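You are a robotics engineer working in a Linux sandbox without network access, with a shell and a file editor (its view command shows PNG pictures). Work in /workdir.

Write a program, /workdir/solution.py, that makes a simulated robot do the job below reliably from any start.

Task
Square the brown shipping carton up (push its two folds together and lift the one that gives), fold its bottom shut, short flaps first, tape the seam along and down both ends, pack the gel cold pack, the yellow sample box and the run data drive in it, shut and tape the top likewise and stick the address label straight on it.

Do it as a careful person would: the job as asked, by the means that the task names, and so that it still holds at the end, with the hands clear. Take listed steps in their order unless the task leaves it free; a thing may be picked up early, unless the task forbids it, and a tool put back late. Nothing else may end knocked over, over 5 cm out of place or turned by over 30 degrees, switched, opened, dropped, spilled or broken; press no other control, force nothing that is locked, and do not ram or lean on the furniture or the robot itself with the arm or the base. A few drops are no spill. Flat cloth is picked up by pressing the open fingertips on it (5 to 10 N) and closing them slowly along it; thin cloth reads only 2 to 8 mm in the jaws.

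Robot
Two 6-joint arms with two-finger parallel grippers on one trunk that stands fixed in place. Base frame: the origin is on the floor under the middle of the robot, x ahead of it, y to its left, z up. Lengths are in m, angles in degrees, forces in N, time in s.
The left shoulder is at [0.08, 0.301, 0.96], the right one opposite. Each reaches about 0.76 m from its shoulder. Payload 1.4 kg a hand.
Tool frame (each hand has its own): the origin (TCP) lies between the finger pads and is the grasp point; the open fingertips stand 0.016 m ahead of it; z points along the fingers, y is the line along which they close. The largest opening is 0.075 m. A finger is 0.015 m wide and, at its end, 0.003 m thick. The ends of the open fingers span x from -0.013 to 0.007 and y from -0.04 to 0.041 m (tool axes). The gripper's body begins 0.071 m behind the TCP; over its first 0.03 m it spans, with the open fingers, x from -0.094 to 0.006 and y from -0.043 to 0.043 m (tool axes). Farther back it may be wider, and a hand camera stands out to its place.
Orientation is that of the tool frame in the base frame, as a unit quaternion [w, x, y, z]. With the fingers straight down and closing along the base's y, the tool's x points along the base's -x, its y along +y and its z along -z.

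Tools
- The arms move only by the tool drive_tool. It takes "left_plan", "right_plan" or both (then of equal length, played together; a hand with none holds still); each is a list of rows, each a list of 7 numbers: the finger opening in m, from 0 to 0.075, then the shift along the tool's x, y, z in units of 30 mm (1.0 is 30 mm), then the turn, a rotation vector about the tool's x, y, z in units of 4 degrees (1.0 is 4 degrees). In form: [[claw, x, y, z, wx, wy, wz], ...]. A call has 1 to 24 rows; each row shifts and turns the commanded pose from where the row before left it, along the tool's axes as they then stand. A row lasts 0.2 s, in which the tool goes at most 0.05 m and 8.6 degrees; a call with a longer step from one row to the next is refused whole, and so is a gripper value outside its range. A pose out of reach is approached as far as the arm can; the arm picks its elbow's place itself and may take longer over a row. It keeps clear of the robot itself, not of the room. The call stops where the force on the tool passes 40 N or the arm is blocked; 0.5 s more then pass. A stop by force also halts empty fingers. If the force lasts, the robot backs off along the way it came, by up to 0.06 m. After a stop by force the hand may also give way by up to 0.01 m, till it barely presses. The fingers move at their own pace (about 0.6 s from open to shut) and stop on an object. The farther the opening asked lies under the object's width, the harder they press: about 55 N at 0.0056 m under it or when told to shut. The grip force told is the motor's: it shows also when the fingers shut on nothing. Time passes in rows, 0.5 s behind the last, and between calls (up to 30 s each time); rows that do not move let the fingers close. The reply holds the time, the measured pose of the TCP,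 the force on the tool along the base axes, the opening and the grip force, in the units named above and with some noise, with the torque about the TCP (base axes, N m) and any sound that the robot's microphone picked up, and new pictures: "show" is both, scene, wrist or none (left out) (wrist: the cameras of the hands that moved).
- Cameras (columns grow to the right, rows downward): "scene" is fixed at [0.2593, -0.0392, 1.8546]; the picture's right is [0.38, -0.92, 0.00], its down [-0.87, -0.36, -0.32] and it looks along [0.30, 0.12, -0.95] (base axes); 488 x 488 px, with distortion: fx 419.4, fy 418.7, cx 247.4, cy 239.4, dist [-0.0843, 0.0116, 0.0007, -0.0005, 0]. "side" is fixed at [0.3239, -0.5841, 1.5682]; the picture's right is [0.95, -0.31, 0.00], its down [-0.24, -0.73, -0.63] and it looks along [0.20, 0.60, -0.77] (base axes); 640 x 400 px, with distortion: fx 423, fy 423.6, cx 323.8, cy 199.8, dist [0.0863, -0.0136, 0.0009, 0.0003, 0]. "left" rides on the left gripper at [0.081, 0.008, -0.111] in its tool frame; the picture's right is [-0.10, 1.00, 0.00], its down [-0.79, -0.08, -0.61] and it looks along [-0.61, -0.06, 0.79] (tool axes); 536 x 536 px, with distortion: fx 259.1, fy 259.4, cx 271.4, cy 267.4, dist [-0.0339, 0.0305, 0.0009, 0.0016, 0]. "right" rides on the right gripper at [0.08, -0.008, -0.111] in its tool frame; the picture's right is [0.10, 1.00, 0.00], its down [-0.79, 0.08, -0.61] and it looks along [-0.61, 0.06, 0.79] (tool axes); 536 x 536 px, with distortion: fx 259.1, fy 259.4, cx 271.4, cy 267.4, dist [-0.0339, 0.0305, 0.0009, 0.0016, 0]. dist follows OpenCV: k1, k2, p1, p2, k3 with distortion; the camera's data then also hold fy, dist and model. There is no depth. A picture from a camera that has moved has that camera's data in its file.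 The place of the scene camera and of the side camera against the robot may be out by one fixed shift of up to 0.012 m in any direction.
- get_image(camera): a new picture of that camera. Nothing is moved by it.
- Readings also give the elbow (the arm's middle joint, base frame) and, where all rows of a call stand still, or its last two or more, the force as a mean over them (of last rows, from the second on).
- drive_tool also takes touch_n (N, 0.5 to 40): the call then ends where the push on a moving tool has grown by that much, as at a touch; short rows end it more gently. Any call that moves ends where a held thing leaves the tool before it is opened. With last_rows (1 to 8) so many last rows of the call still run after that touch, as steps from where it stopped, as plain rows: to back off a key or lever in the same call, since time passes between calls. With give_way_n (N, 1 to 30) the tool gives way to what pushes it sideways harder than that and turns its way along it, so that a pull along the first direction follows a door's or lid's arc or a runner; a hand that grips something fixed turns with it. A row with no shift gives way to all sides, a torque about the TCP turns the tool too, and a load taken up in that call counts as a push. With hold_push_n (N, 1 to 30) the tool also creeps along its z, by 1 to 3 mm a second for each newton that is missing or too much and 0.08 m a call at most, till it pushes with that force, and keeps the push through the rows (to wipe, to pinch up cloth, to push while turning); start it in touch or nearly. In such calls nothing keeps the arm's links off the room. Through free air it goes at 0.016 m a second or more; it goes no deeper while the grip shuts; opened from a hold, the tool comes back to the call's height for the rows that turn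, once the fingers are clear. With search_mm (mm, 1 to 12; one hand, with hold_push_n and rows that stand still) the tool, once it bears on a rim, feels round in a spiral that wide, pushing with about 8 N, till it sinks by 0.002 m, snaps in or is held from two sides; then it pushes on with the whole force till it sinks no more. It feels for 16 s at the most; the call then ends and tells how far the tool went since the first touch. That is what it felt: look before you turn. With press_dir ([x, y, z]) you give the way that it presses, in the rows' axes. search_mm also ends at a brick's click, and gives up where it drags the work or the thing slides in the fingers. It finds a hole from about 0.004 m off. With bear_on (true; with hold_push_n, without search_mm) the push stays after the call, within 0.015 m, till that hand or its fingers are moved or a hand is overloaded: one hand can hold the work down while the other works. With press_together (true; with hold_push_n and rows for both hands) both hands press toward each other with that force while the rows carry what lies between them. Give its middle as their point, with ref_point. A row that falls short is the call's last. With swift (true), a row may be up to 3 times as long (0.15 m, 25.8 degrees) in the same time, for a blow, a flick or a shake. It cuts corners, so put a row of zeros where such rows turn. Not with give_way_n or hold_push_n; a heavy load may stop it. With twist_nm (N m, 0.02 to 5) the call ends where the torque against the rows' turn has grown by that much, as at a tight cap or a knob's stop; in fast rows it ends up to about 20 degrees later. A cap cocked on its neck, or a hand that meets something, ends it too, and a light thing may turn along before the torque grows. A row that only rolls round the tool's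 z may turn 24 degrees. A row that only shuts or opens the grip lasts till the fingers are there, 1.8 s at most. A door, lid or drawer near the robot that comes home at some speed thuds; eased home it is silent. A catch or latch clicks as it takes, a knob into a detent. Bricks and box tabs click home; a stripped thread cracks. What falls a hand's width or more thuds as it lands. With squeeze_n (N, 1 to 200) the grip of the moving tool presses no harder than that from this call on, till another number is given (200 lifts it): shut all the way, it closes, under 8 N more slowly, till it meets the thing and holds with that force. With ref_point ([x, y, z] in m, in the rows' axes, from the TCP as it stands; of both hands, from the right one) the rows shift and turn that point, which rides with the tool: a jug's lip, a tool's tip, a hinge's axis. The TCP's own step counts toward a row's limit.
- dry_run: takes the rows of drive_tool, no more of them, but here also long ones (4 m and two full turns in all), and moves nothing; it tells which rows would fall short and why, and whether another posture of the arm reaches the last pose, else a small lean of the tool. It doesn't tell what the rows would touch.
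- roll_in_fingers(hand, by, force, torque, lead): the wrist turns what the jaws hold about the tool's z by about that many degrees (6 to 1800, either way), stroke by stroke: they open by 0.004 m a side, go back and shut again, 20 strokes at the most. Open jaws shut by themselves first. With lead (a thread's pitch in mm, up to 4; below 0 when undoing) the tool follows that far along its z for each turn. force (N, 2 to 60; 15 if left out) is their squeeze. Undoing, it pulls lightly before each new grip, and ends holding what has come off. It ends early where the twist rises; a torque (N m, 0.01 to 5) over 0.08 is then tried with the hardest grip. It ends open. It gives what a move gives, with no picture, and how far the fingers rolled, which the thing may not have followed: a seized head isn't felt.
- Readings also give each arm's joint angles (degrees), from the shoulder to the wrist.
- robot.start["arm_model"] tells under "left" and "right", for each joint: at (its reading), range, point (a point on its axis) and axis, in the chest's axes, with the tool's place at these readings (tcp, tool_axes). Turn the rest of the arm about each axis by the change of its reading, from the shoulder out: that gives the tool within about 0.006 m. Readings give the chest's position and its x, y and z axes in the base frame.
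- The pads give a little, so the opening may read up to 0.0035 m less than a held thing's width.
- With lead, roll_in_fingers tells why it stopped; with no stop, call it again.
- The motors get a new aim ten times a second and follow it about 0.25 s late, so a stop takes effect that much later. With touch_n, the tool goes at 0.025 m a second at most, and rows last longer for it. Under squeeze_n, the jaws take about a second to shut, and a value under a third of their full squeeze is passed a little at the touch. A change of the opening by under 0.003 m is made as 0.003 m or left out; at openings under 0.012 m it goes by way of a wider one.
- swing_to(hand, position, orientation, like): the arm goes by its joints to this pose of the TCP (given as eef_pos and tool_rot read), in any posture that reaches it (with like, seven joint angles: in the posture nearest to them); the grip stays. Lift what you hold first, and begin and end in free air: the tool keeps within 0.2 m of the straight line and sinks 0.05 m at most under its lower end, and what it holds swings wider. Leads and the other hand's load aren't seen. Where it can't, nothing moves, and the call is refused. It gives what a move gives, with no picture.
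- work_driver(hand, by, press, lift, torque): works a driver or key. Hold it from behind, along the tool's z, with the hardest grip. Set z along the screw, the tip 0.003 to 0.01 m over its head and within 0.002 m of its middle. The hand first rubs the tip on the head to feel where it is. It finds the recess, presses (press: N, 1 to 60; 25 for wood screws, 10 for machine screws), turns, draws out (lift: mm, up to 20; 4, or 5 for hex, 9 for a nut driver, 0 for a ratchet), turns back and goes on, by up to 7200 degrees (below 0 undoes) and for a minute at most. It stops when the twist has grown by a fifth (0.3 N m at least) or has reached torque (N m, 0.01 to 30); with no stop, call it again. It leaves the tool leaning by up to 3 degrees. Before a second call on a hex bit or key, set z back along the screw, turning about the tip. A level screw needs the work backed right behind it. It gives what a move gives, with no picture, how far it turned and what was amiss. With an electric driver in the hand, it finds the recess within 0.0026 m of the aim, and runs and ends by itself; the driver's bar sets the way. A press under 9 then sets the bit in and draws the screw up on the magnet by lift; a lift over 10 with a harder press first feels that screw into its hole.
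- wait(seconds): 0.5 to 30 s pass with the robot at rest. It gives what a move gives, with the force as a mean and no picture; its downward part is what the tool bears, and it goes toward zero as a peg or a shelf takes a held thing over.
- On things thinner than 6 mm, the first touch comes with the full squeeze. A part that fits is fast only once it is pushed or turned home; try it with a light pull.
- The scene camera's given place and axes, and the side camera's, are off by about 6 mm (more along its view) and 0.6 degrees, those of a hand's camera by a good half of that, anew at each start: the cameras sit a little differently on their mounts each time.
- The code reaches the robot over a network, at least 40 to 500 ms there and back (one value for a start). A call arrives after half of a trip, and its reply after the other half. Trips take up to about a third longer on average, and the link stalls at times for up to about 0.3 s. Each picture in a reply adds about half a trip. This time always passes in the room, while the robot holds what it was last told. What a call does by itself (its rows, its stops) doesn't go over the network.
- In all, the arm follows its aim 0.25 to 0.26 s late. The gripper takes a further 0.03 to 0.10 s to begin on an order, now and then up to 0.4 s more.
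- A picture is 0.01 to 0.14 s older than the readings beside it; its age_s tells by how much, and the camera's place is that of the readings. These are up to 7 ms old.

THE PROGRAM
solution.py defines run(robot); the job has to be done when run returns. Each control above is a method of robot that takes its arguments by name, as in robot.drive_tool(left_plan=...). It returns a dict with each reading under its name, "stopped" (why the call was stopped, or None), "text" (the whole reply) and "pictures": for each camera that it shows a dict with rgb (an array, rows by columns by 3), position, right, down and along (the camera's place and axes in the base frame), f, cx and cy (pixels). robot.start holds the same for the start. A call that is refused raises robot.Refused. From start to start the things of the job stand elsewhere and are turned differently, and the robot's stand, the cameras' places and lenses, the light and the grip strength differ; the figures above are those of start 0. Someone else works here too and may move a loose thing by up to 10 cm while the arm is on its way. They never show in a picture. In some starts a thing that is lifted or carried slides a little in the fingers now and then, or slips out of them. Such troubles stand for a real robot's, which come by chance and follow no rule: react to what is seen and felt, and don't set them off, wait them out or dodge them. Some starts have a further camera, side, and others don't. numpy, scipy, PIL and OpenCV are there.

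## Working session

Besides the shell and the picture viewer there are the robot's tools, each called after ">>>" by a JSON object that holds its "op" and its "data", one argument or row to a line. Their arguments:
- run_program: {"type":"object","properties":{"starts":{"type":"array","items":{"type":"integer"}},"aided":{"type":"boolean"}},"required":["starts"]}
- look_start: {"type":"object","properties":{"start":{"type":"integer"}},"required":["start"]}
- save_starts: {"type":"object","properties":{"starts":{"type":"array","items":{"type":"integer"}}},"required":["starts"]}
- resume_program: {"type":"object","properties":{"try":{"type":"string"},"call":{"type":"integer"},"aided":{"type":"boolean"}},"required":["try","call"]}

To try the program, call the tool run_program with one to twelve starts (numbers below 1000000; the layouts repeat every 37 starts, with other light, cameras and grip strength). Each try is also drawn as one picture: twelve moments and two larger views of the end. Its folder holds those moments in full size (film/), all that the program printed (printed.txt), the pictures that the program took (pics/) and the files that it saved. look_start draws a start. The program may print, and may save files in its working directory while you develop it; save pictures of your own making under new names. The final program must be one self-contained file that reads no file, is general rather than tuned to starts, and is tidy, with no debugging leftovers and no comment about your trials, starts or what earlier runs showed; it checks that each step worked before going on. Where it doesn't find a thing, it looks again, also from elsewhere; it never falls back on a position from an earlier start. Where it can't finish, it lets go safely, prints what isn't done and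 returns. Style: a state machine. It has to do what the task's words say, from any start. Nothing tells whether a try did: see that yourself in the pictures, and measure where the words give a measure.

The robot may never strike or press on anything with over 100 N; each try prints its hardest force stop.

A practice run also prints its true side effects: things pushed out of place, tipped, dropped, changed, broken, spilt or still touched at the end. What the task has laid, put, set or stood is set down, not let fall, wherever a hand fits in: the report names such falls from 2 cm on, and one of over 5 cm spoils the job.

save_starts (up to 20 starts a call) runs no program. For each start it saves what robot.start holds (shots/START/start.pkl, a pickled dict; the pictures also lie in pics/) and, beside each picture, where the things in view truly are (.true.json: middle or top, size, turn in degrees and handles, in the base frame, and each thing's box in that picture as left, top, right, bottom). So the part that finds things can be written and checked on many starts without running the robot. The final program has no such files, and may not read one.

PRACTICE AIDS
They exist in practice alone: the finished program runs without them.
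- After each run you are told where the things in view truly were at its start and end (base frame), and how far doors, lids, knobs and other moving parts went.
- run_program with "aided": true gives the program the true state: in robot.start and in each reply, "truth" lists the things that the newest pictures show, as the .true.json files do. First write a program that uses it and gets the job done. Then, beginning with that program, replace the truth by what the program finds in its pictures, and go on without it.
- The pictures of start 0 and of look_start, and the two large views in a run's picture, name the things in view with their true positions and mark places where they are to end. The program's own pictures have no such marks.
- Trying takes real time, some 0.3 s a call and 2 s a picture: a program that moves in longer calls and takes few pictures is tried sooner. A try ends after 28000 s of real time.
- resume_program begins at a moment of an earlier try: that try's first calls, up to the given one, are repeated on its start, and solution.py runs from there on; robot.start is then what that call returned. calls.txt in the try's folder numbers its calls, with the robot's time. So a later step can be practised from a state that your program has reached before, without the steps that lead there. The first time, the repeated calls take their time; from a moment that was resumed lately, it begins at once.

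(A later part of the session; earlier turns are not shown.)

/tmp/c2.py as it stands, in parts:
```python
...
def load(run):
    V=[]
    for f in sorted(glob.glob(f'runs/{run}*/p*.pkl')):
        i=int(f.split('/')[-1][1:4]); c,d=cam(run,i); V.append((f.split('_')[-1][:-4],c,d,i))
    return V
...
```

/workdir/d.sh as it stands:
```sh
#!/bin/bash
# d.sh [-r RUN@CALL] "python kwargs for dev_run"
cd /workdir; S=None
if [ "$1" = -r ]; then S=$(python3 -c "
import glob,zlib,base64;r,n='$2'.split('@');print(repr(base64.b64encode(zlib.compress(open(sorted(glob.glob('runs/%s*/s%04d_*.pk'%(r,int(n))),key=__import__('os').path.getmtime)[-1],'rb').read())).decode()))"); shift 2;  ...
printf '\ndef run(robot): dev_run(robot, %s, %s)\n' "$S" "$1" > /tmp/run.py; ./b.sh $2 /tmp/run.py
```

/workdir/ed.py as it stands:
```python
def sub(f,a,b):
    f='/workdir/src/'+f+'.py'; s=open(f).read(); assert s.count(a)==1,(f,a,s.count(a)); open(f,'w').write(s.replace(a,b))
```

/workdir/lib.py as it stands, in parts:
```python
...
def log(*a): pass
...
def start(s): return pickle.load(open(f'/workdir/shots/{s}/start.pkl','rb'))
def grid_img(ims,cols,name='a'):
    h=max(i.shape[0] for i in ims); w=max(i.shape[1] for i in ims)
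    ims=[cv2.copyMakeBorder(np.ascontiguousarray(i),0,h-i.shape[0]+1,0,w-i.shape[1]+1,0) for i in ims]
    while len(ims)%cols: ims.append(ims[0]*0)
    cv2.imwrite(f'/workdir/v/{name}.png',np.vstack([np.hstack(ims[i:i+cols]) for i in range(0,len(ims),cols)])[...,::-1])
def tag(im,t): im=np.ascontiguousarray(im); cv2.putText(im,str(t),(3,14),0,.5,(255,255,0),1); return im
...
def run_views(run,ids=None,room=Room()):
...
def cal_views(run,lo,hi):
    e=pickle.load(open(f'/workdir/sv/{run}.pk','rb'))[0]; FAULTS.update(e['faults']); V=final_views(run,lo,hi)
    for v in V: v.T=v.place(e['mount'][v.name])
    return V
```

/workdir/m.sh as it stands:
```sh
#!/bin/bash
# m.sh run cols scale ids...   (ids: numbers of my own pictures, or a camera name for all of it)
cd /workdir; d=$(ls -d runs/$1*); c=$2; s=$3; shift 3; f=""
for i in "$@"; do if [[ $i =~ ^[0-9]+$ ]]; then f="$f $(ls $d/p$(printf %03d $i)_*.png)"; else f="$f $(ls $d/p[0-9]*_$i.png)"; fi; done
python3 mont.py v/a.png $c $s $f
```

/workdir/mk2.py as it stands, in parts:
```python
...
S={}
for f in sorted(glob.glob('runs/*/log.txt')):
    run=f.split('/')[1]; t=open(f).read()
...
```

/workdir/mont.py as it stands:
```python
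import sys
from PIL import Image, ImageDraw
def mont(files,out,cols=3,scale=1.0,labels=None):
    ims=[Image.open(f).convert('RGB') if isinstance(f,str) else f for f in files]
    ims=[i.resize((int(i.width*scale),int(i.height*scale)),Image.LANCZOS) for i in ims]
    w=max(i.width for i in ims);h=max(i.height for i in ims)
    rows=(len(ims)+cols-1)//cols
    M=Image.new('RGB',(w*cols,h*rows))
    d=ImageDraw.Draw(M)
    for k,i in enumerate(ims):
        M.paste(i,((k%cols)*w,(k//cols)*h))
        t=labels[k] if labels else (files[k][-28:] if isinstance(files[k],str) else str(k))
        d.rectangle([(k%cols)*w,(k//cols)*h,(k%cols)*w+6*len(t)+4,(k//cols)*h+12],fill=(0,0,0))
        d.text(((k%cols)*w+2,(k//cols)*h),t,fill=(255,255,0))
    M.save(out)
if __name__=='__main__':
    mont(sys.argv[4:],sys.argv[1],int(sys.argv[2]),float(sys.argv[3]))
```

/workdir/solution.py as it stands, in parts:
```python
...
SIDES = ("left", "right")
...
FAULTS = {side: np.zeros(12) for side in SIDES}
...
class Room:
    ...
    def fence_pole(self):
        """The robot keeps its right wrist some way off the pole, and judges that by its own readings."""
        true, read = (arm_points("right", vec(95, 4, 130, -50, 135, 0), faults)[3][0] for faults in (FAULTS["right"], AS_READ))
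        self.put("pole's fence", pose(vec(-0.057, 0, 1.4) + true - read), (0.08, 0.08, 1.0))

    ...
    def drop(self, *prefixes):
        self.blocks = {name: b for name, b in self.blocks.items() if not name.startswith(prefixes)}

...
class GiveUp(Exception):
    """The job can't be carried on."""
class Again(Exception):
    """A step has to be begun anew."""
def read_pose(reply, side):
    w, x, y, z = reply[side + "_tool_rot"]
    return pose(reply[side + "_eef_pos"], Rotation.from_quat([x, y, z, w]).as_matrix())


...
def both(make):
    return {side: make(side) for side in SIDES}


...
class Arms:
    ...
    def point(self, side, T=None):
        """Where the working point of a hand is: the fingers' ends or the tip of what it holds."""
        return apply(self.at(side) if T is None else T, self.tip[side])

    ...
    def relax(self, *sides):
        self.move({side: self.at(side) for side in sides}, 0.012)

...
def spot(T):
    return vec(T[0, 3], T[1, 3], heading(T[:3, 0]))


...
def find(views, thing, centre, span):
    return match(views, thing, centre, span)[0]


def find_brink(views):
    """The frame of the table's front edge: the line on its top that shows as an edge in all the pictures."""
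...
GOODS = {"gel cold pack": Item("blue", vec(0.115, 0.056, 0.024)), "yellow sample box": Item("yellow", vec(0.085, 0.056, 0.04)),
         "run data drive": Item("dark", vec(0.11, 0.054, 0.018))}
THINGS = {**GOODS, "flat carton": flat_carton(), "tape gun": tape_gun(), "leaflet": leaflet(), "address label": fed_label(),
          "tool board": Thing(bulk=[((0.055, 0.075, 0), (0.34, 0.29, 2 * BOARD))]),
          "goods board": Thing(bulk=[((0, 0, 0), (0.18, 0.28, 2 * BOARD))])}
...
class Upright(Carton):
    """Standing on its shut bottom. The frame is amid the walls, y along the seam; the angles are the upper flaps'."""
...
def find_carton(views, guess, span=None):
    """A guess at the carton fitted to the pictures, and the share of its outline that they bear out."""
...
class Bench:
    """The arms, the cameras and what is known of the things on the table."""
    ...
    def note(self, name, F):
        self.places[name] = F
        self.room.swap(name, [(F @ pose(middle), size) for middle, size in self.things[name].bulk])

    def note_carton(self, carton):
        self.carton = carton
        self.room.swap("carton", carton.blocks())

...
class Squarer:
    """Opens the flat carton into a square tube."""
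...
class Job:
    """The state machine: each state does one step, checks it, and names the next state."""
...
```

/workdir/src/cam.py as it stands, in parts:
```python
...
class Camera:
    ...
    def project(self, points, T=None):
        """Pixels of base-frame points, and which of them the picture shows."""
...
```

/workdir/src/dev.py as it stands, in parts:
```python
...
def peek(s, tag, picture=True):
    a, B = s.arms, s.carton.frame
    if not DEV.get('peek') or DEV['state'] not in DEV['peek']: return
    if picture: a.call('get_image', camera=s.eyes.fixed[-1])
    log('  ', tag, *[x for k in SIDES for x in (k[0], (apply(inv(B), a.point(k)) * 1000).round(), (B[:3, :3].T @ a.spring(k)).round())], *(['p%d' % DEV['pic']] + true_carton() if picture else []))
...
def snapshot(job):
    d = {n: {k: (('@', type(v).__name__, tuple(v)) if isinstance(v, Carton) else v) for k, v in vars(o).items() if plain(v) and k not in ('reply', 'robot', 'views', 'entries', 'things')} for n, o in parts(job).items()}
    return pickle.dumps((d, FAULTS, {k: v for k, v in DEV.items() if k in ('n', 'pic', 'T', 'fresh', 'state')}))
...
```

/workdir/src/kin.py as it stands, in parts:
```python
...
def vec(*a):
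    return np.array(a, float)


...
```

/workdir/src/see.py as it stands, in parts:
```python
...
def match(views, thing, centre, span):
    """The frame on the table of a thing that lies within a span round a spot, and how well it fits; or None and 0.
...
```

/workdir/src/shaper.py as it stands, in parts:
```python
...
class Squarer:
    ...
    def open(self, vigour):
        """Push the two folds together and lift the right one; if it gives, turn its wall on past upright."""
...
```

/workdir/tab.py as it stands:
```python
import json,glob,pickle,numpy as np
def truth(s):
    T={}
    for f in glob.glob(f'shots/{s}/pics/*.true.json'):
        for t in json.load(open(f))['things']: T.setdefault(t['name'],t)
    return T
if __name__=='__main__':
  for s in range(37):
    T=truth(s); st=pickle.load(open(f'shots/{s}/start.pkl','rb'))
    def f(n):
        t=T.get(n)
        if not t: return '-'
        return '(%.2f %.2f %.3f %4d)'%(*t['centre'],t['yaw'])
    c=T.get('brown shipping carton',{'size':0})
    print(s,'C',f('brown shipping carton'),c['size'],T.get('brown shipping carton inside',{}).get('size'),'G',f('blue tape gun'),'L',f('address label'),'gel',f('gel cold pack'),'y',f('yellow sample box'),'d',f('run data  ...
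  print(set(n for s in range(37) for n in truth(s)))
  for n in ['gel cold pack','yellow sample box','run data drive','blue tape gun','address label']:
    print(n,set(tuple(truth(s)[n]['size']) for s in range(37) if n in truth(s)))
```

>>> {"op": "run_program", "data": {
  "starts": [300,301],
  "aided": true
}}

```text
start 300: the program ran to its end; ended at 177 s after 86 calls; force stops 0; side effects: none; picture: runs/124_start300/film.png
truly, at the start (base frame, m): brown shipping carton middle [0.413, 0.067, 0.742], turned -55.0 degrees; gel cold pack middle [0.466, 0.517, 0.757], turned -168.0 degrees; brown shipping carton inside top [0.376, 0.042, 0.828], turned -55.0 degrees; yellow sample box middle [0.475, 0.425, 0.765], turned -171.0 degrees; run data drive middle [0.484, 0.334, 0.754], turned -175.0 degrees; address label middle [0.399, -0.475, 0.821], turned -84.0 degrees; brown shipping carton left bottom flap middle [0.319, 0.044, 0.749], turned to 0.0 degrees (shut 90.0, open 0.0); brown shipping carton front bottom flap middle [0.336, 0.013, 0.742], turned to 0.0 degrees (shut 90.0, open 0.0); brown shipping carton left wall middle [0.392, 0.096, 0.749], turned to 2.0 degrees (shut 90.0, open 0.0); brown shipping carton back bottom flap middle [0.434, -0.126, 0.752], turned to 0.0 degrees (shut 90.0, open 0.0); brown shipping carton right bottom flap middle [0.458, -0.152, 0.745], turned to -0.0 degrees (shut 90.0, open 0.0); brown shipping carton back wall middle [0.511, -0.071, 0.752], turned to 178.0 degrees (shut 90.0, open 0.0); brown shipping carton left top flap middle [0.466, 0.148, 0.749], turned to 0.0 degrees (shut 90.0, open 0.0); brown shipping carton front top flap middle [0.489, 0.121, 0.742], turned to 0.0 degrees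 (shut 90.0, open 0.0); outgoing goods board middle [0.475, 0.425, 0.742], turned -174.0 degrees; brown shipping carton back top flap middle [0.587, -0.017, 0.752], turned to 0.0 degrees (shut 90.0, open 0.0)
truly, at the end (base frame, m): brown shipping carton middle [0.402, 0.086, 0.742], turned -57.0 degrees; gel cold pack middle [0.466, 0.517, 0.757], turned -168.0 degrees; brown shipping carton inside top [0.364, 0.062, 0.829], turned -57.0 degrees; yellow sample box middle [0.475, 0.425, 0.765], turned -171.0 degrees; run data drive middle [0.484, 0.334, 0.754], turned -175.0 degrees; address label middle [0.399, -0.475, 0.821], turned -84.0 degrees; brown shipping carton left top flap middle [0.458, 0.165, 0.748], turned to 0.2 degrees (shut 90.0, open 0.0); brown shipping carton left wall middle [0.383, 0.116, 0.749], turned to 2.0 degrees (shut 90.0, open 0.0); brown shipping carton front top flap middle [0.48, 0.138, 0.742], turned to -0.0 degrees (shut 90.0, open 0.0); brown shipping carton left bottom flap middle [0.307, 0.067, 0.748], turned to 0.2 degrees (shut 90.0, open 0.0); brown shipping carton front bottom flap middle [0.323, 0.035, 0.742], turned to -0.0 degrees (shut 90.0, open 0.0); blue tape gun middle [0.427, -0.317, 0.774], turned 16.0 degrees; brown shipping carton back bottom flap middle [0.416, -0.107, 0.751], turned to 0.3 degrees (shut 90.0, open 0.0); brown shipping carton back top flap middle [0.573, -0.005, 0.751], turned to 0.3 degrees (shut 90.0, open 0.0); brown shipping carton right bottom flap middle [0.438, -0.135, 0.745], turned to 0.1 degrees (shut 90.0, open 0.0); brown shipping carton back wall middle [0.494, -0.056, 0.752], turned to 178.0 degrees (shut 90.0, open 0.0)
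truly, parts that move: brown shipping carton left bottom flap turns from 90 (shut) to 0 (open) degrees: 0 at the start, 0 to 0.2 on the way, 0.2 at the end; brown shipping carton front bottom flap turns from 90 (shut) to 0 (open) degrees: 0 at the start, 0 to 0 on the way, -0 at the end; brown shipping carton left wall turns from 90 (shut) to 0 (open) degrees: 2 at the start, 2 to 2.1 on the way, 2 at the end; brown shipping carton back bottom flap turns from 90 (shut) to 0 (open) degrees: 0 at the start, 0 to 0.3 on the way, 0.3 at the end; brown shipping carton right bottom flap turns from 90 (shut) to 0 (open) degrees: -0 at the start, -0 to 0.1 on the way, 0.1 at the end; brown shipping carton back wall turns from 90 (shut) to 0 (open) degrees: 178 at the start, 177.9 to 178 on the way, 178 at the end; brown shipping carton left top flap turns from 90 (shut) to 0 (open) degrees: 0 at the start, 0 to 0.2 on the way, 0.2 at the end; brown shipping carton front top flap turns from 90 (shut) to 0 (open) degrees: 0 at the start, 0 to 0 on the way, -0 at the end

start 301: the program ran to its end; ended at 143 s after 92 calls; force stops 0; side effects: none; picture: runs/124_start301/film.png
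truly, at the start (base frame, m): brown shipping carton middle [0.524, 0.144, 0.742], turned -96.0 degrees; gel cold pack middle [0.47, 0.533, 0.757], turned -106.0 degrees; brown shipping carton inside top [0.48, 0.148, 0.828], turned -96.0 degrees; yellow sample box middle [0.555, 0.498, 0.765], turned -109.0 degrees; run data drive middle [0.64, 0.463, 0.754], turned -113.0 degrees; address label middle [0.464, -0.379, 0.821], turned -92.0 degrees; brown shipping carton back bottom flap middle [0.414, -0.016, 0.752], turned to 0.0 degrees (shut 90.0, open 0.0); brown shipping carton right bottom flap middle [0.415, -0.052, 0.745], turned to -0.0 degrees (shut 90.0, open 0.0); brown shipping carton left bottom flap middle [0.438, 0.187, 0.749], turned to 0.0 degrees (shut 90.0, open 0.0); brown shipping carton front bottom flap middle [0.431, 0.153, 0.742], turned to 0.0 degrees (shut 90.0, open 0.0); brown shipping carton back wall middle [0.508, -0.025, 0.752], turned to 178.0 degrees (shut 90.0, open 0.0); brown shipping carton left wall middle [0.528, 0.179, 0.749], turned to 2.0 degrees (shut 90.0, open 0.0); brown shipping carton back top flap middle [0.601, -0.035, 0.752], turned to 0.0 degrees (shut 90.0, open 0.0); blue tape gun middle [0.514, -0.227, 0.774], turned 8.0 degrees; brown shipping carton left top flap middle [0.617, 0.17, 0.749], turned to 0.0 degrees (shut 90.0, open 0.0); brown shipping carton front top flap middle [0.618, 0.135, 0.742], turned to 0.0 degrees (shut 90.0, open 0.0)
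truly, at the end (base frame, m): brown shipping carton middle [0.504, 0.006, 0.742], turned -96.0 degrees; gel cold pack middle [0.47, 0.533, 0.757], turned -106.0 degrees; yellow sample box middle [0.555, 0.498, 0.765], turned -109.0 degrees; run data drive middle [0.64, 0.463, 0.754], turned -113.0 degrees; address label middle [0.464, -0.379, 0.821], turned -92.0 degrees; brown shipping carton back bottom flap middle [0.402, -0.073, 0.89], turned to 0.0 degrees (shut 90.0, open 0.0); brown shipping carton right bottom flap middle [0.397, -0.15, 0.815], turned to -0.0 degrees (shut 90.0, open 0.0); brown shipping carton left bottom flap middle [0.423, 0.092, 0.817], turned to 0.0 degrees (shut 90.0, open 0.0); brown shipping carton back wall middle [0.495, -0.083, 0.89], turned to 121.7 degrees (shut 90.0, open 0.0); brown shipping carton right wall middle [0.487, -0.159, 0.815], turned to 58.4 degrees (shut 90.0, open 0.0); brown shipping carton left wall middle [0.513, 0.082, 0.817], turned to 58.4 degrees (shut 90.0, open 0.0); label feeder middle [0.49, -0.38, 0.782], turned -92.0 degrees; brown shipping carton back top flap middle [0.588, -0.093, 0.89], turned to 0.0 degrees (shut 90.0, open 0.0); blue tape gun middle [0.514, -0.227, 0.774], turned 8.0 degrees; packing tool board middle [0.522, -0.306, 0.742], turned -92.0 degrees; brown shipping carton front bottom flap middle [0.411, 0.016, 0.742], turned to 0.0 degrees (shut 90.0, open 0.0)
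truly, parts that move: brown shipping carton back bottom flap turns from 90 (shut) to 0 (open) degrees: 0 at the start, 0 to 0 on the way, 0 at the end; brown shipping carton right bottom flap turns from 90 (shut) to 0 (open) degrees: -0 at the start, -0 to -0 on the way, -0 at the end; brown shipping carton left bottom flap turns from 90 (shut) to 0 (open) degrees: 0 at the start, 0 to 0 on the way, 0 at the end; brown shipping carton front bottom flap turns from 90 (shut) to 0 (open) degrees: 0 at the start, 0 to 0 on the way, 0 at the end; brown shipping carton back wall turns from 90 (shut) to 0 (open) degrees: 178 at the start, 54.2 to 178 on the way, 121.7 at the end; brown shipping carton left wall turns from 90 (shut) to 0 (open) degrees: 2 at the start, 2 to 125.8 on the way, 58.4 at the end; brown shipping carton back top flap turns from 90 (shut) to 0 (open) degrees: 0 at the start, 0 to 0 on the way, 0 at the end; brown shipping carton left top flap turns from 90 (shut) to 0 (open) degrees: 0 at the start, 0 to 0 on the way, 0 at the end
```

```bash
cd /workdir; cut -c1-220 runs/124_start300/log.txt; sed -n '4,$p' runs/124_start301/log.txt | cut -c1-200
```

```text
STATE survey #0 sim 0 real 0 cpu 1
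  >>#29 ["right hand out of reach, approached as far as the arm can: row 3 (row 3: the arm would meet the robot's body; short by 0.005 m and 0.0 degrees)"]
carton [0.408, 0.066, 34.978] False
calibration 0.949 [0.412, 0.069, 35.104] [0.009, -0.0, -0.005, 0.102, 0.01, -0.681, -0.001, -0.434, -0.269, 2.596, 2.14, 0.39] [-0.0, -0.001, -0.002, -0.418, -0.403, -0.413, -0.001, 0.096, -0.332, 0.679, -1.403, -1.569]
brink [0.216, 0.0, 5.25] 0.233 0.083
find leaflet p20 [0.683, 0.165, -2.536] err [-2.0, -0.0, -1.0] 0.82 0.73 True
find gel cold pack p21 [0.467, 0.518, 12.378] err [1.0, 1.0, 0.0] 0.74 0.78 True
find yellow sample box p21 [0.476, 0.426, 7.428] err [1.0, 1.0, -2.0] 0.69 0.89 True
find run data drive p21 [0.485, 0.336, 5.249] err [1.0, 2.0, 0.0] 0.79 0.68 True
find tape gun p22 [0.34, -0.358, 16.094] err [-2.0, 1.0, 0.0] 0.84 0.95 True
find address label p22 [0.397, -0.47, 6.149] err [-2.0, 5.0, 0.0] 0.9 0.84 True
STATE square #46 sim 108 real 167 cpu 8
flat to [0.411, 0.069, 35.52] [0.4, 0.08, 32.0] 0.375
rating move the flat carton 1.0
glance carton p26 0.886 0.885
SEE p30 Tube [0.402, 0.082, 32.477] [4.0] 0.83 sk 0 | front [0.404, 0.077, 33.0] wall 2
glance carton p34 0.901 0.895
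   (9, 0.0) l [0.0, 118.0, 2.0] [0.0, -8.0, -8.0] r [-3.0, -290.0, 3.0] [0.0, 8.0, -3.0] p35 front [0.403, 0.08, 33.0] wall 2
   (15, 0.003) l [1.0, 116.0, 3.0] [0.0, -13.0, -7.0] r [-2.0, -288.0, 3.0] [0.0, 14.0, 1.0] p36 front [0.403, 0.081, 33.0] wall 2
   (21, 0.013) l [1.0, 115.0, 4.0] [0.0, -18.0, -6.0] r [-3.0, -285.0, 8.0] [0.0, 21.0, 1.0] p37 front [0.403, 0.08, 32.0] wall 2
   (22, 0.018) l [1.0, 114.0, 4.0] [0.0, -19.0, -6.0] r [-5.0, -284.0, 16.0] [0.0, 22.0, 1.0]
   (20, 0.027) l [1.0, 116.0, 3.0] [0.0, -18.0, -7.0] r [-6.0, -284.0, 22.0] [1.0, 20.0, 2.0] p38 front [0.402, 0.08, 32.0] wall 2
   (17, 0.04) l [1.0, 117.0, 3.0] [0.0, -15.0, -8.0] r [-5.0, -284.0, 33.0] [1.0, 18.0, 2.0]
   (13, 0.06) l [1.0, 118.0, 2.0] [0.0, -12.0, -8.0] r [-4.0, -282.0, 52.0] [1.0, 14.0, 3.0]
   (9, 0.09) l [-1.0, 124.0, -1.0] [-0.0, -8.0, -7.0] r [4.0, -272.0, 91.0] [-0.0, 10.0, 1.0]
   (5, 0.12) l [-1.0, 125.0, -1.0] [-0.0, -5.0, -7.0] r [9.0, -264.0, 124.0] [-0.0, 9.0, 0.0]
SEE p42 Tube [0.4, 0.089, 33.111] [3.0] 0.83 sk 0 | front [0.402, 0.086, 33.0] wall 2
STATE stand_up #86 sim 174 real 306 cpu 10
END stand_up #86 real 306
brink [0.324, 0.0, -1.5] 0.247 0.068
find leaflet p20 [0.768, 0.082, 3.114] err None 0.9 0.7 True
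find gel cold pack p21 [0.471, 0.533, 75.045] err [1.0, 0.0, 1.0] 0.83 0.94 True
find yellow sample box p21 [0.556, 0.499, -107.602] err [1.0, 1.0, 1.0] 0.62 0.82 True
find run data drive p21 [0.641, 0.465, 67.456] err [1.0, 2.0, 0.0] 0.71 0.69 True
find tape gun p22 [0.424, -0.255, 8.018] err [1.0, 2.0, 0.0] 0.64 0.82 True
find address label p22 [0.463, -0.378, -1.541] err [-1.0, 1.0, 0.0] 0.72 0.78 True
STATE square #44 sim 83 real 143 cpu 8
flat to [0.524, 0.147, -5.253] [0.52, 0.17, -8.0] 0.375
rating move the flat carton 1.0
glance carton p26 0.887 0.886
SEE p30 Tube [0.522, 0.165, -7.47] [4.0] 0.9 sk 0 | front [0.522, 0.163, -8.0] wall 2
glance carton p34 0.897 0.896
   (9, 0.0) l [-5.0, 128.0, 1.0] [1.0, -9.0, -9.0] r [1.0, -279.0, 0.0] [1.0, 7.0, -4.0] p35 front [0.523, 0.176, -7.0] wall 2
   (15, 0.003) l [-6.0, 126.0, 1.0] [1.0, -14.0, -8.0] r [2.0, -277.0, 3.0] [1.0, 13.0, -0.0] p36 front [0.523, 0.176, -7.0] wall 2
   (21, 0.013) l [-6.0, 124.0, 2.0] [1.0, -19.0, -9.0] r [2.0, -273.0, 16.0] [-0.0, 18.0, 1.0] p37 front [0.524, 0.176, -7.0] wall 7
   (22, 0.018) l [-6.0, 123.0, 2.0] [1.0, -20.0, -8.0] r [4.0, -271.0, 25.0] [-0.0, 20.0, -0.0]
   (20, 0.027) l [-6.0, 125.0, 1.0] [1.0, -19.0, -8.0] r [8.0, -270.0, 37.0] [-1.0, 18.0, 0.0] p38 front [0.525, 0.175, -7.0] wall 14
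   (17, 0.04) l [-5.0, 126.0, 1.0] [1.0, -16.0, -9.0] r [7.0, -267.0, 52.0] [-0.0, 15.0, -1.0]
   (13, 0.06) l [-4.0, 128.0, 1.0] [1.0, -13.0, -9.0] r [7.0, -260.0, 73.0] [-0.0, 11.0, -0.0]
   (9, 0.09) l [-3.0, 129.0, 1.0] [1.0, -9.0, -9.0] r [9.0, -242.0, 104.0] [-0.0, 6.0, -1.0]
   (5, 0.12) l [-4.0, 131.0, 1.0] [1.0, -6.0, -9.0] r [5.0, -227.0, 125.0] [-1.0, 3.0, 2.0]
   55 l [-3.0, 115.0, 9.0] [-0.0, -4.0, 2.0] r [4.0, -234.0, 130.0] [-0.0, 3.0, -0.0]
   70 l [-3.0, 69.0, 8.0] [-0.0, -3.0, 4.0] r [3.0, -227.0, 152.0] [-1.0, 1.0, 1.0]
   85 l [-1.0, 28.0, 15.0] [-0.0, -2.0, 2.0] r [2.0, -226.0, 160.0] [-0.0, 2.0, 1.0]
   100 l [-3.0, -9.0, 5.0] [-0.0, -2.0, 1.0] r [2.0, -225.0, 158.0] [-0.0, 2.0, 0.0]
   110 l [-1.0, -37.0, 10.0] [-1.0, -2.0, 2.0] r [2.0, -220.0, 157.0] [-1.0, 1.0, 1.0]
   122 l [-2.0, -39.0, 7.0] [-1.0, -1.0, 2.0] r [0.0, -192.0, 141.0] [-0.0, 1.0, 0.0]
SEE p42 Tube [0.506, 0.004, -5.643] [59.0] 0.9 sk 0 | front [0.504, 0.006, -6.0] wall 58
STATE stand_up #92 sim 143 real 289 cpu 11
END stand_up #92 real 289
```

```bash
cd /workdir; cat > t.py <<'E'
from lib import *
for f in sorted(glob.glob('runs/*/log.txt')):
    o=[]
    for l in open(f):
        m=re.match(r'\s+\((\d+), (?:np.float64\()?([\d.]+)\)+ l (\[.*?\]) (\[.*?\]) r (\[.*?\]) (\[.*?\])(.*)',l)
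        if m:
            o.append(int(np.linalg.norm(np.subtract(eval(m[3]),eval(m[5])))))
            if m[1]=='5': print(f[5:-8],o,m[3],m[5],m[7][-8:]); o=[]
E
./p t.py; ./m.sh 124_start300 4 0.8 35 36 37 38
```

```text
056_start3 [408, 401, 395, 394, 397, 397, 396, 387, 382] [-3.0, 132.0, 1.0] [3.0, -230.0, 125.0] 
060_start1 [408, 403, 397, 397, 398, 397, 396, 386, 373] [-1.0, 117.0, -0.0] [0.0, -234.0, 127.0] 
060_start2 [409, 403, 397, 398, 399, 398, 398, 389, 381] [-7.0, 131.0, 2.0] [0.0, -231.0, 122.0] 
060_start4 [408, 403, 396, 397, 398, 396, 396, 385, 371] [1.0, 117.0, -1.0] [-1.0, -229.0, 134.0] 
060_start9 [410, 405, 401, 400, 400, 401, 399, 389, 377] [-5.0, 120.0, -0.0] [-0.0, -237.0, 123.0] 
119_start281 [411, 408, 404, 403, 402, 402, 400, 393, 380] [-3.0, 125.0, -0.0] [5.0, -235.0, 123.0]  wall 48
121_start281 [410, 406, 402, 400, 402, 401, 399, 390, 378] [2.0, 125.0, -1.0] [5.0, -232.0, 126.0]  wall 49
121_start281 [409, 406, 402, 401, 400, 399, 397, 387, 372] [0.0, 123.0, -0.0] [8.0, -225.0, 133.0] 0, 1, 0]
124_start300 [408, 404, 400, 398, 400, 402, 403, 406, 408] [-1.0, 125.0, -1.0] [9.0, -264.0, 124.0] 
124_start301 [407, 403, 397, 394, 396, 396, 394, 385, 378] [-4.0, 131.0, 1.0] [5.0, -227.0, 125.0] 
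```

```bash
cd /workdir; cat > t.py <<'E'
from lib import *
ims=[]
for v in run_views('124_start300',[35,36,37,38]):
    u=v.project(vec(.34,.18,.75))[0].astype(int); ims.append(tag(cv2.resize(v.rgb[u[1]-50:u[1]+30,u[0]-50:u[0]+50],None,fx=5,fy=5,interpolation=cv2.INTER_CUBIC),v.i))
for f in sorted(glob.glob('runs/123_start300/film/*'))[1:2]+sorted(glob.glob('runs/124_start300/film/*'))[8:11]:
    im=cv2.imread(f)[...,::-1]; print(f,im.shape); ims.append(tag(cv2.resize(im[170:330,130:330],None,fx=2.5,fy=2.5,interpolation=cv2.INTER_CUBIC),f[5:]))
grid_img(ims,4)
E
./p t.py; sed -n 58,69p runs/123_start300/calls.txt | tr '\n' ';'; echo; sed -n 58,86p runs/124_start300/calls.txt | tr '\n' ';'
```

```text
runs/123_start300/film/01_150s.png (400, 640, 3)
runs/124_start300/film/08_131s.png (400, 640, 3)
runs/124_start300/film/09_145s.png (400, 640, 3)
runs/124_start300/film/10_162s.png (400, 640, 3)
58 129.6 s get_image;59 133.2 s drive_tool;60 133.7 s get_image;61 134.4 s get_image;62 135.0 s get_image;63 135.8 s get_image;64 137.8 s drive_tool;65 139.0 s drive_tool;66 141.5 s drive_tool;67 144.3 s drive_tool;68 146.2 s drive_tool;69 148.2 s drive_tool;
58 132.1 s get_image;59 135.8 s drive_tool;60 136.2 s get_image;61 137.0 s get_image;62 137.7 s get_image;63 138.6 s get_image;64 140.7 s drive_tool;65 142.0 s drive_tool;66 144.7 s drive_tool;67 147.4 s drive_tool;68 147.8 s get_image;69 149.9 s drive_tool;70 150.3 s get_image;71 152.6 s drive_tool;72 153.1 s get_image;73 154.7 s drive_tool;74 156.1 s drive_tool;75 156.7 s get_image;76 158.6 s drive_tool;77 160.2 s drive_tool;78 162.1 s drive_tool;79 163.6 s drive_tool;80 169.6 s drive_tool;81 171.1 s drive_tool;82 174.1 s drive_tool;83 174.6 s get_image;84 175.3 s get_image;85 176.1 s get_image;86 176.8 s get_image;
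```

View /workdir/v/a.png

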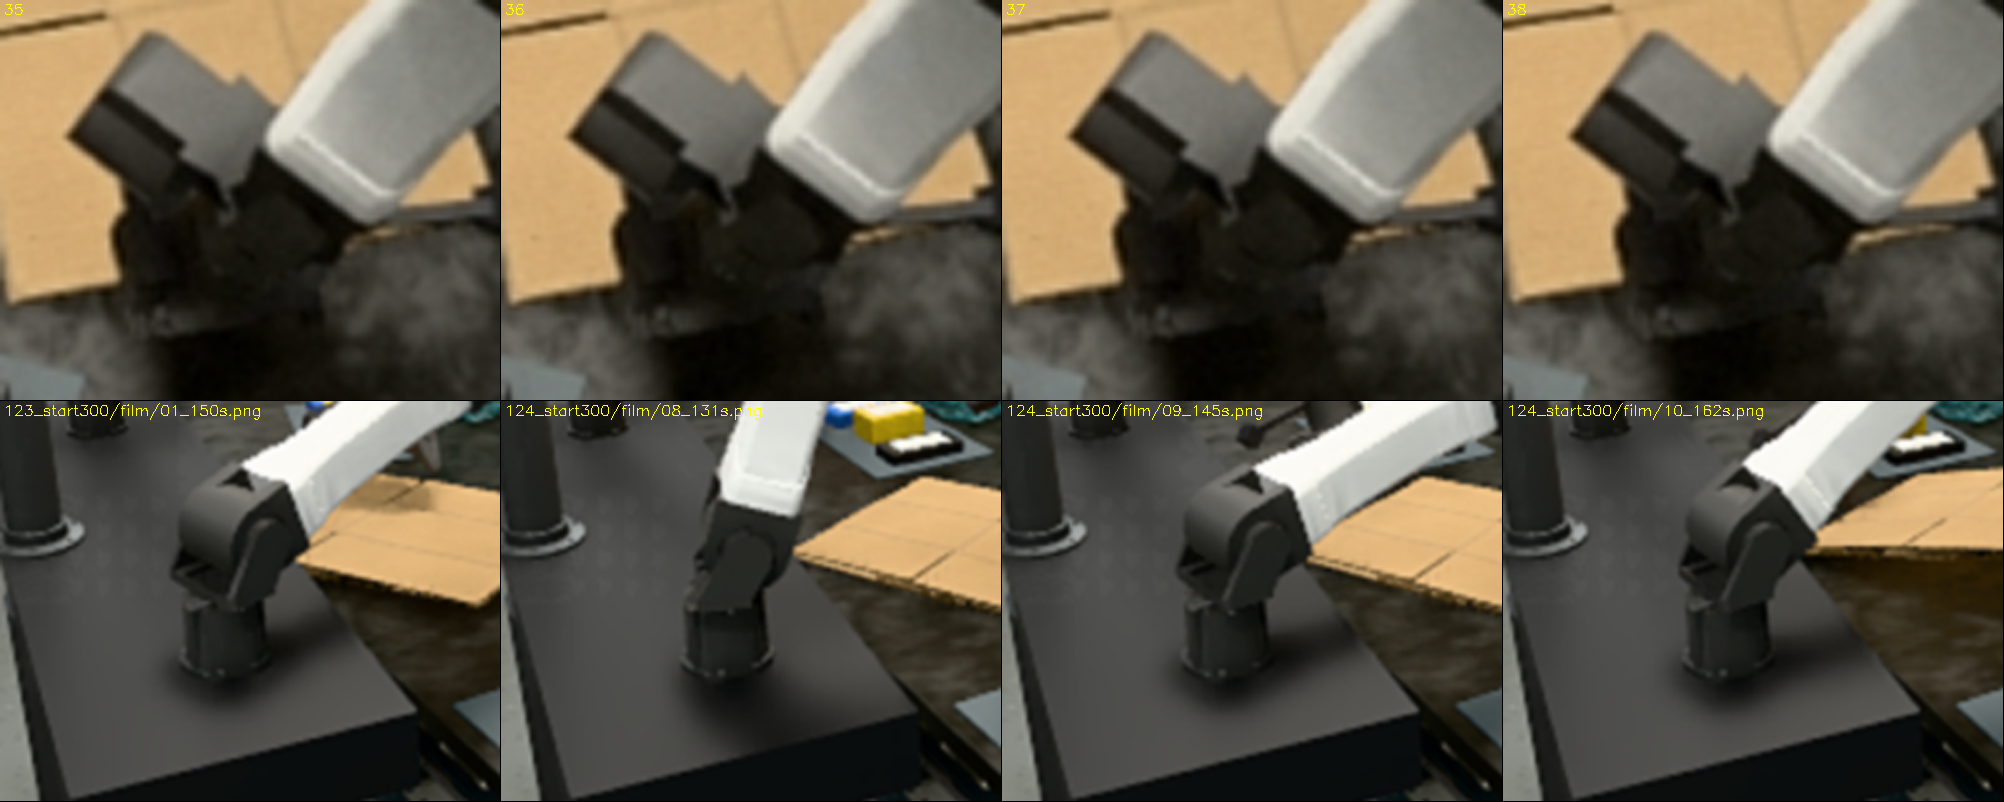

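```bash
cd /workdir; PYTHONPATH=. python3 - <<'E'
from ed import sub
sub('shaper','(3 + 3 * (not gap), -0.5 if z else 2.5)','(5 + 0.3 * force, -0.5 if z else 2.5)')
sub('shaper','''            self.bench.peek((force, z), force in (22, 5)) #D
        if np.linalg.norm(arms.point("left") - arms.point("right")) < 0.4:
''','''            self.bench.peek((force, z), force in (22, 5)) #D
            span = np.linalg.norm(arms.point("left") - arms.point("right"))
            if span < 0.375 - 0.25 * z:
                arms.relax(*SIDES)
                raise Again("a fingertip has slipped off its fold")
        if span < 0.395:
''')
E
cat > src/x1.py <<'E'
_bend = Squarer.bend
def bend(s): raise GiveUp('test over')
Squarer.bend = bend
_peek = Bench.peek
Bench.peek = lambda s, tag, picture=True: _peek(s, tag, picture and DEV['state'] != 'square' or tag == (22, 0.018))
def probe(job):
    a = job.arms; DEV['n'] = 699
    a.told, a.sent = both(a.joints), both(lambda k: read_pose(a.reply, k)); a.unsure.update(SIDES); a.claw = both(lambda k: 0.0)
    job.broken_off = 'short_flaps'
    return 'recover'
Job.probe = probe
_run = dev_run
def dev_run(robot, saved):
    if robot.start['time'] < 1: _run(robot, None, stop=('stand_up',), peek=('square',), again=3)
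    else: _run(robot, saved, stop=('take_gun',), peek=('spread_flaps', 'short_flaps', 'long_flaps'), first='probe', again=3)
E
cat > t.py <<'E'
from lib import *
os.chdir('/tmp'); exec(open('/workdir/src/dev.py').read()); os.chdir('/workdir')
class R: start=start(7)
job=Job(R); b=job.bench; e,fixed,rest=pickle.load(open('sv/123_start303.pk','rb')); FAULTS.update(e['faults']); b.eyes.mount=e['mount']; b.eyes.fixed=e['fixed']; b.room.fence_pole()
V=cal_views('123_start303',1,48); b.brink=find_brink(V)
b.note('leaflet',find(fixed+rest[:2],THINGS['leaflet'],vec(.7,.1,0),vec(.2,.3,35)))
for n in GOODS: b.note(n,find(fixed+rest[2:3],THINGS[n],vec(.45,.5,0),vec(.3,.3,90)))
for n in ('tape gun','address label'): b.note(n,find(fixed+rest[3:],THINGS[n],vec(.42,-.36,0),vec(.27,.3,50)))
b.note("tool board", b.places["address label"]); b.note("goods board", b.places["yellow sample box"]); b.room.drop("unseen",*GOODS)
V=cal_views('123_start303',735,738); c,s=find_carton(V,Upright(vec(.38,.09,23),(0,)*4),vec(.1,.1,30)); b.note_carton(c); print(c,s,spot(b.brink))
job.gun.find_park if 0 else None
b.note('tape gun',find(V[2:],THINGS['tape gun'],vec(.5,-.45,0),vec(.2,.2,180))); print(spot(b.places['tape gun']))
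job.packer.packed=list(GOODS); job.packer.tops={'run data drive':vec(.034,.013),'yellow sample box':vec(-.034,0)}; job.to_do=job.to_do[5:]
open('runs/123_start303/s0699_probe.pk','wb').write(snapshot(job))
E
./p t.py; ./d.sh -r 123_start303@699 "" src/x1.py; tail -c 100 solution.py
```

```text
Upright(spot=array([ 0.413,  0.098, 32.899]), angles=array([0.674, 2.307, 5.434, 4.181])) 0.8171557562076749 [ 0.22  0.   -3.  ]
[  0.542  -0.362 -90.662]
mgEhc+ai79a8yWofGTIwoJxJ/gd6Zd3WjJbwPan9tcq5wWIh6foNfpa0J2in9VkQP995wqqTIMhProPtK/gIv4LrATlhw==', )
```

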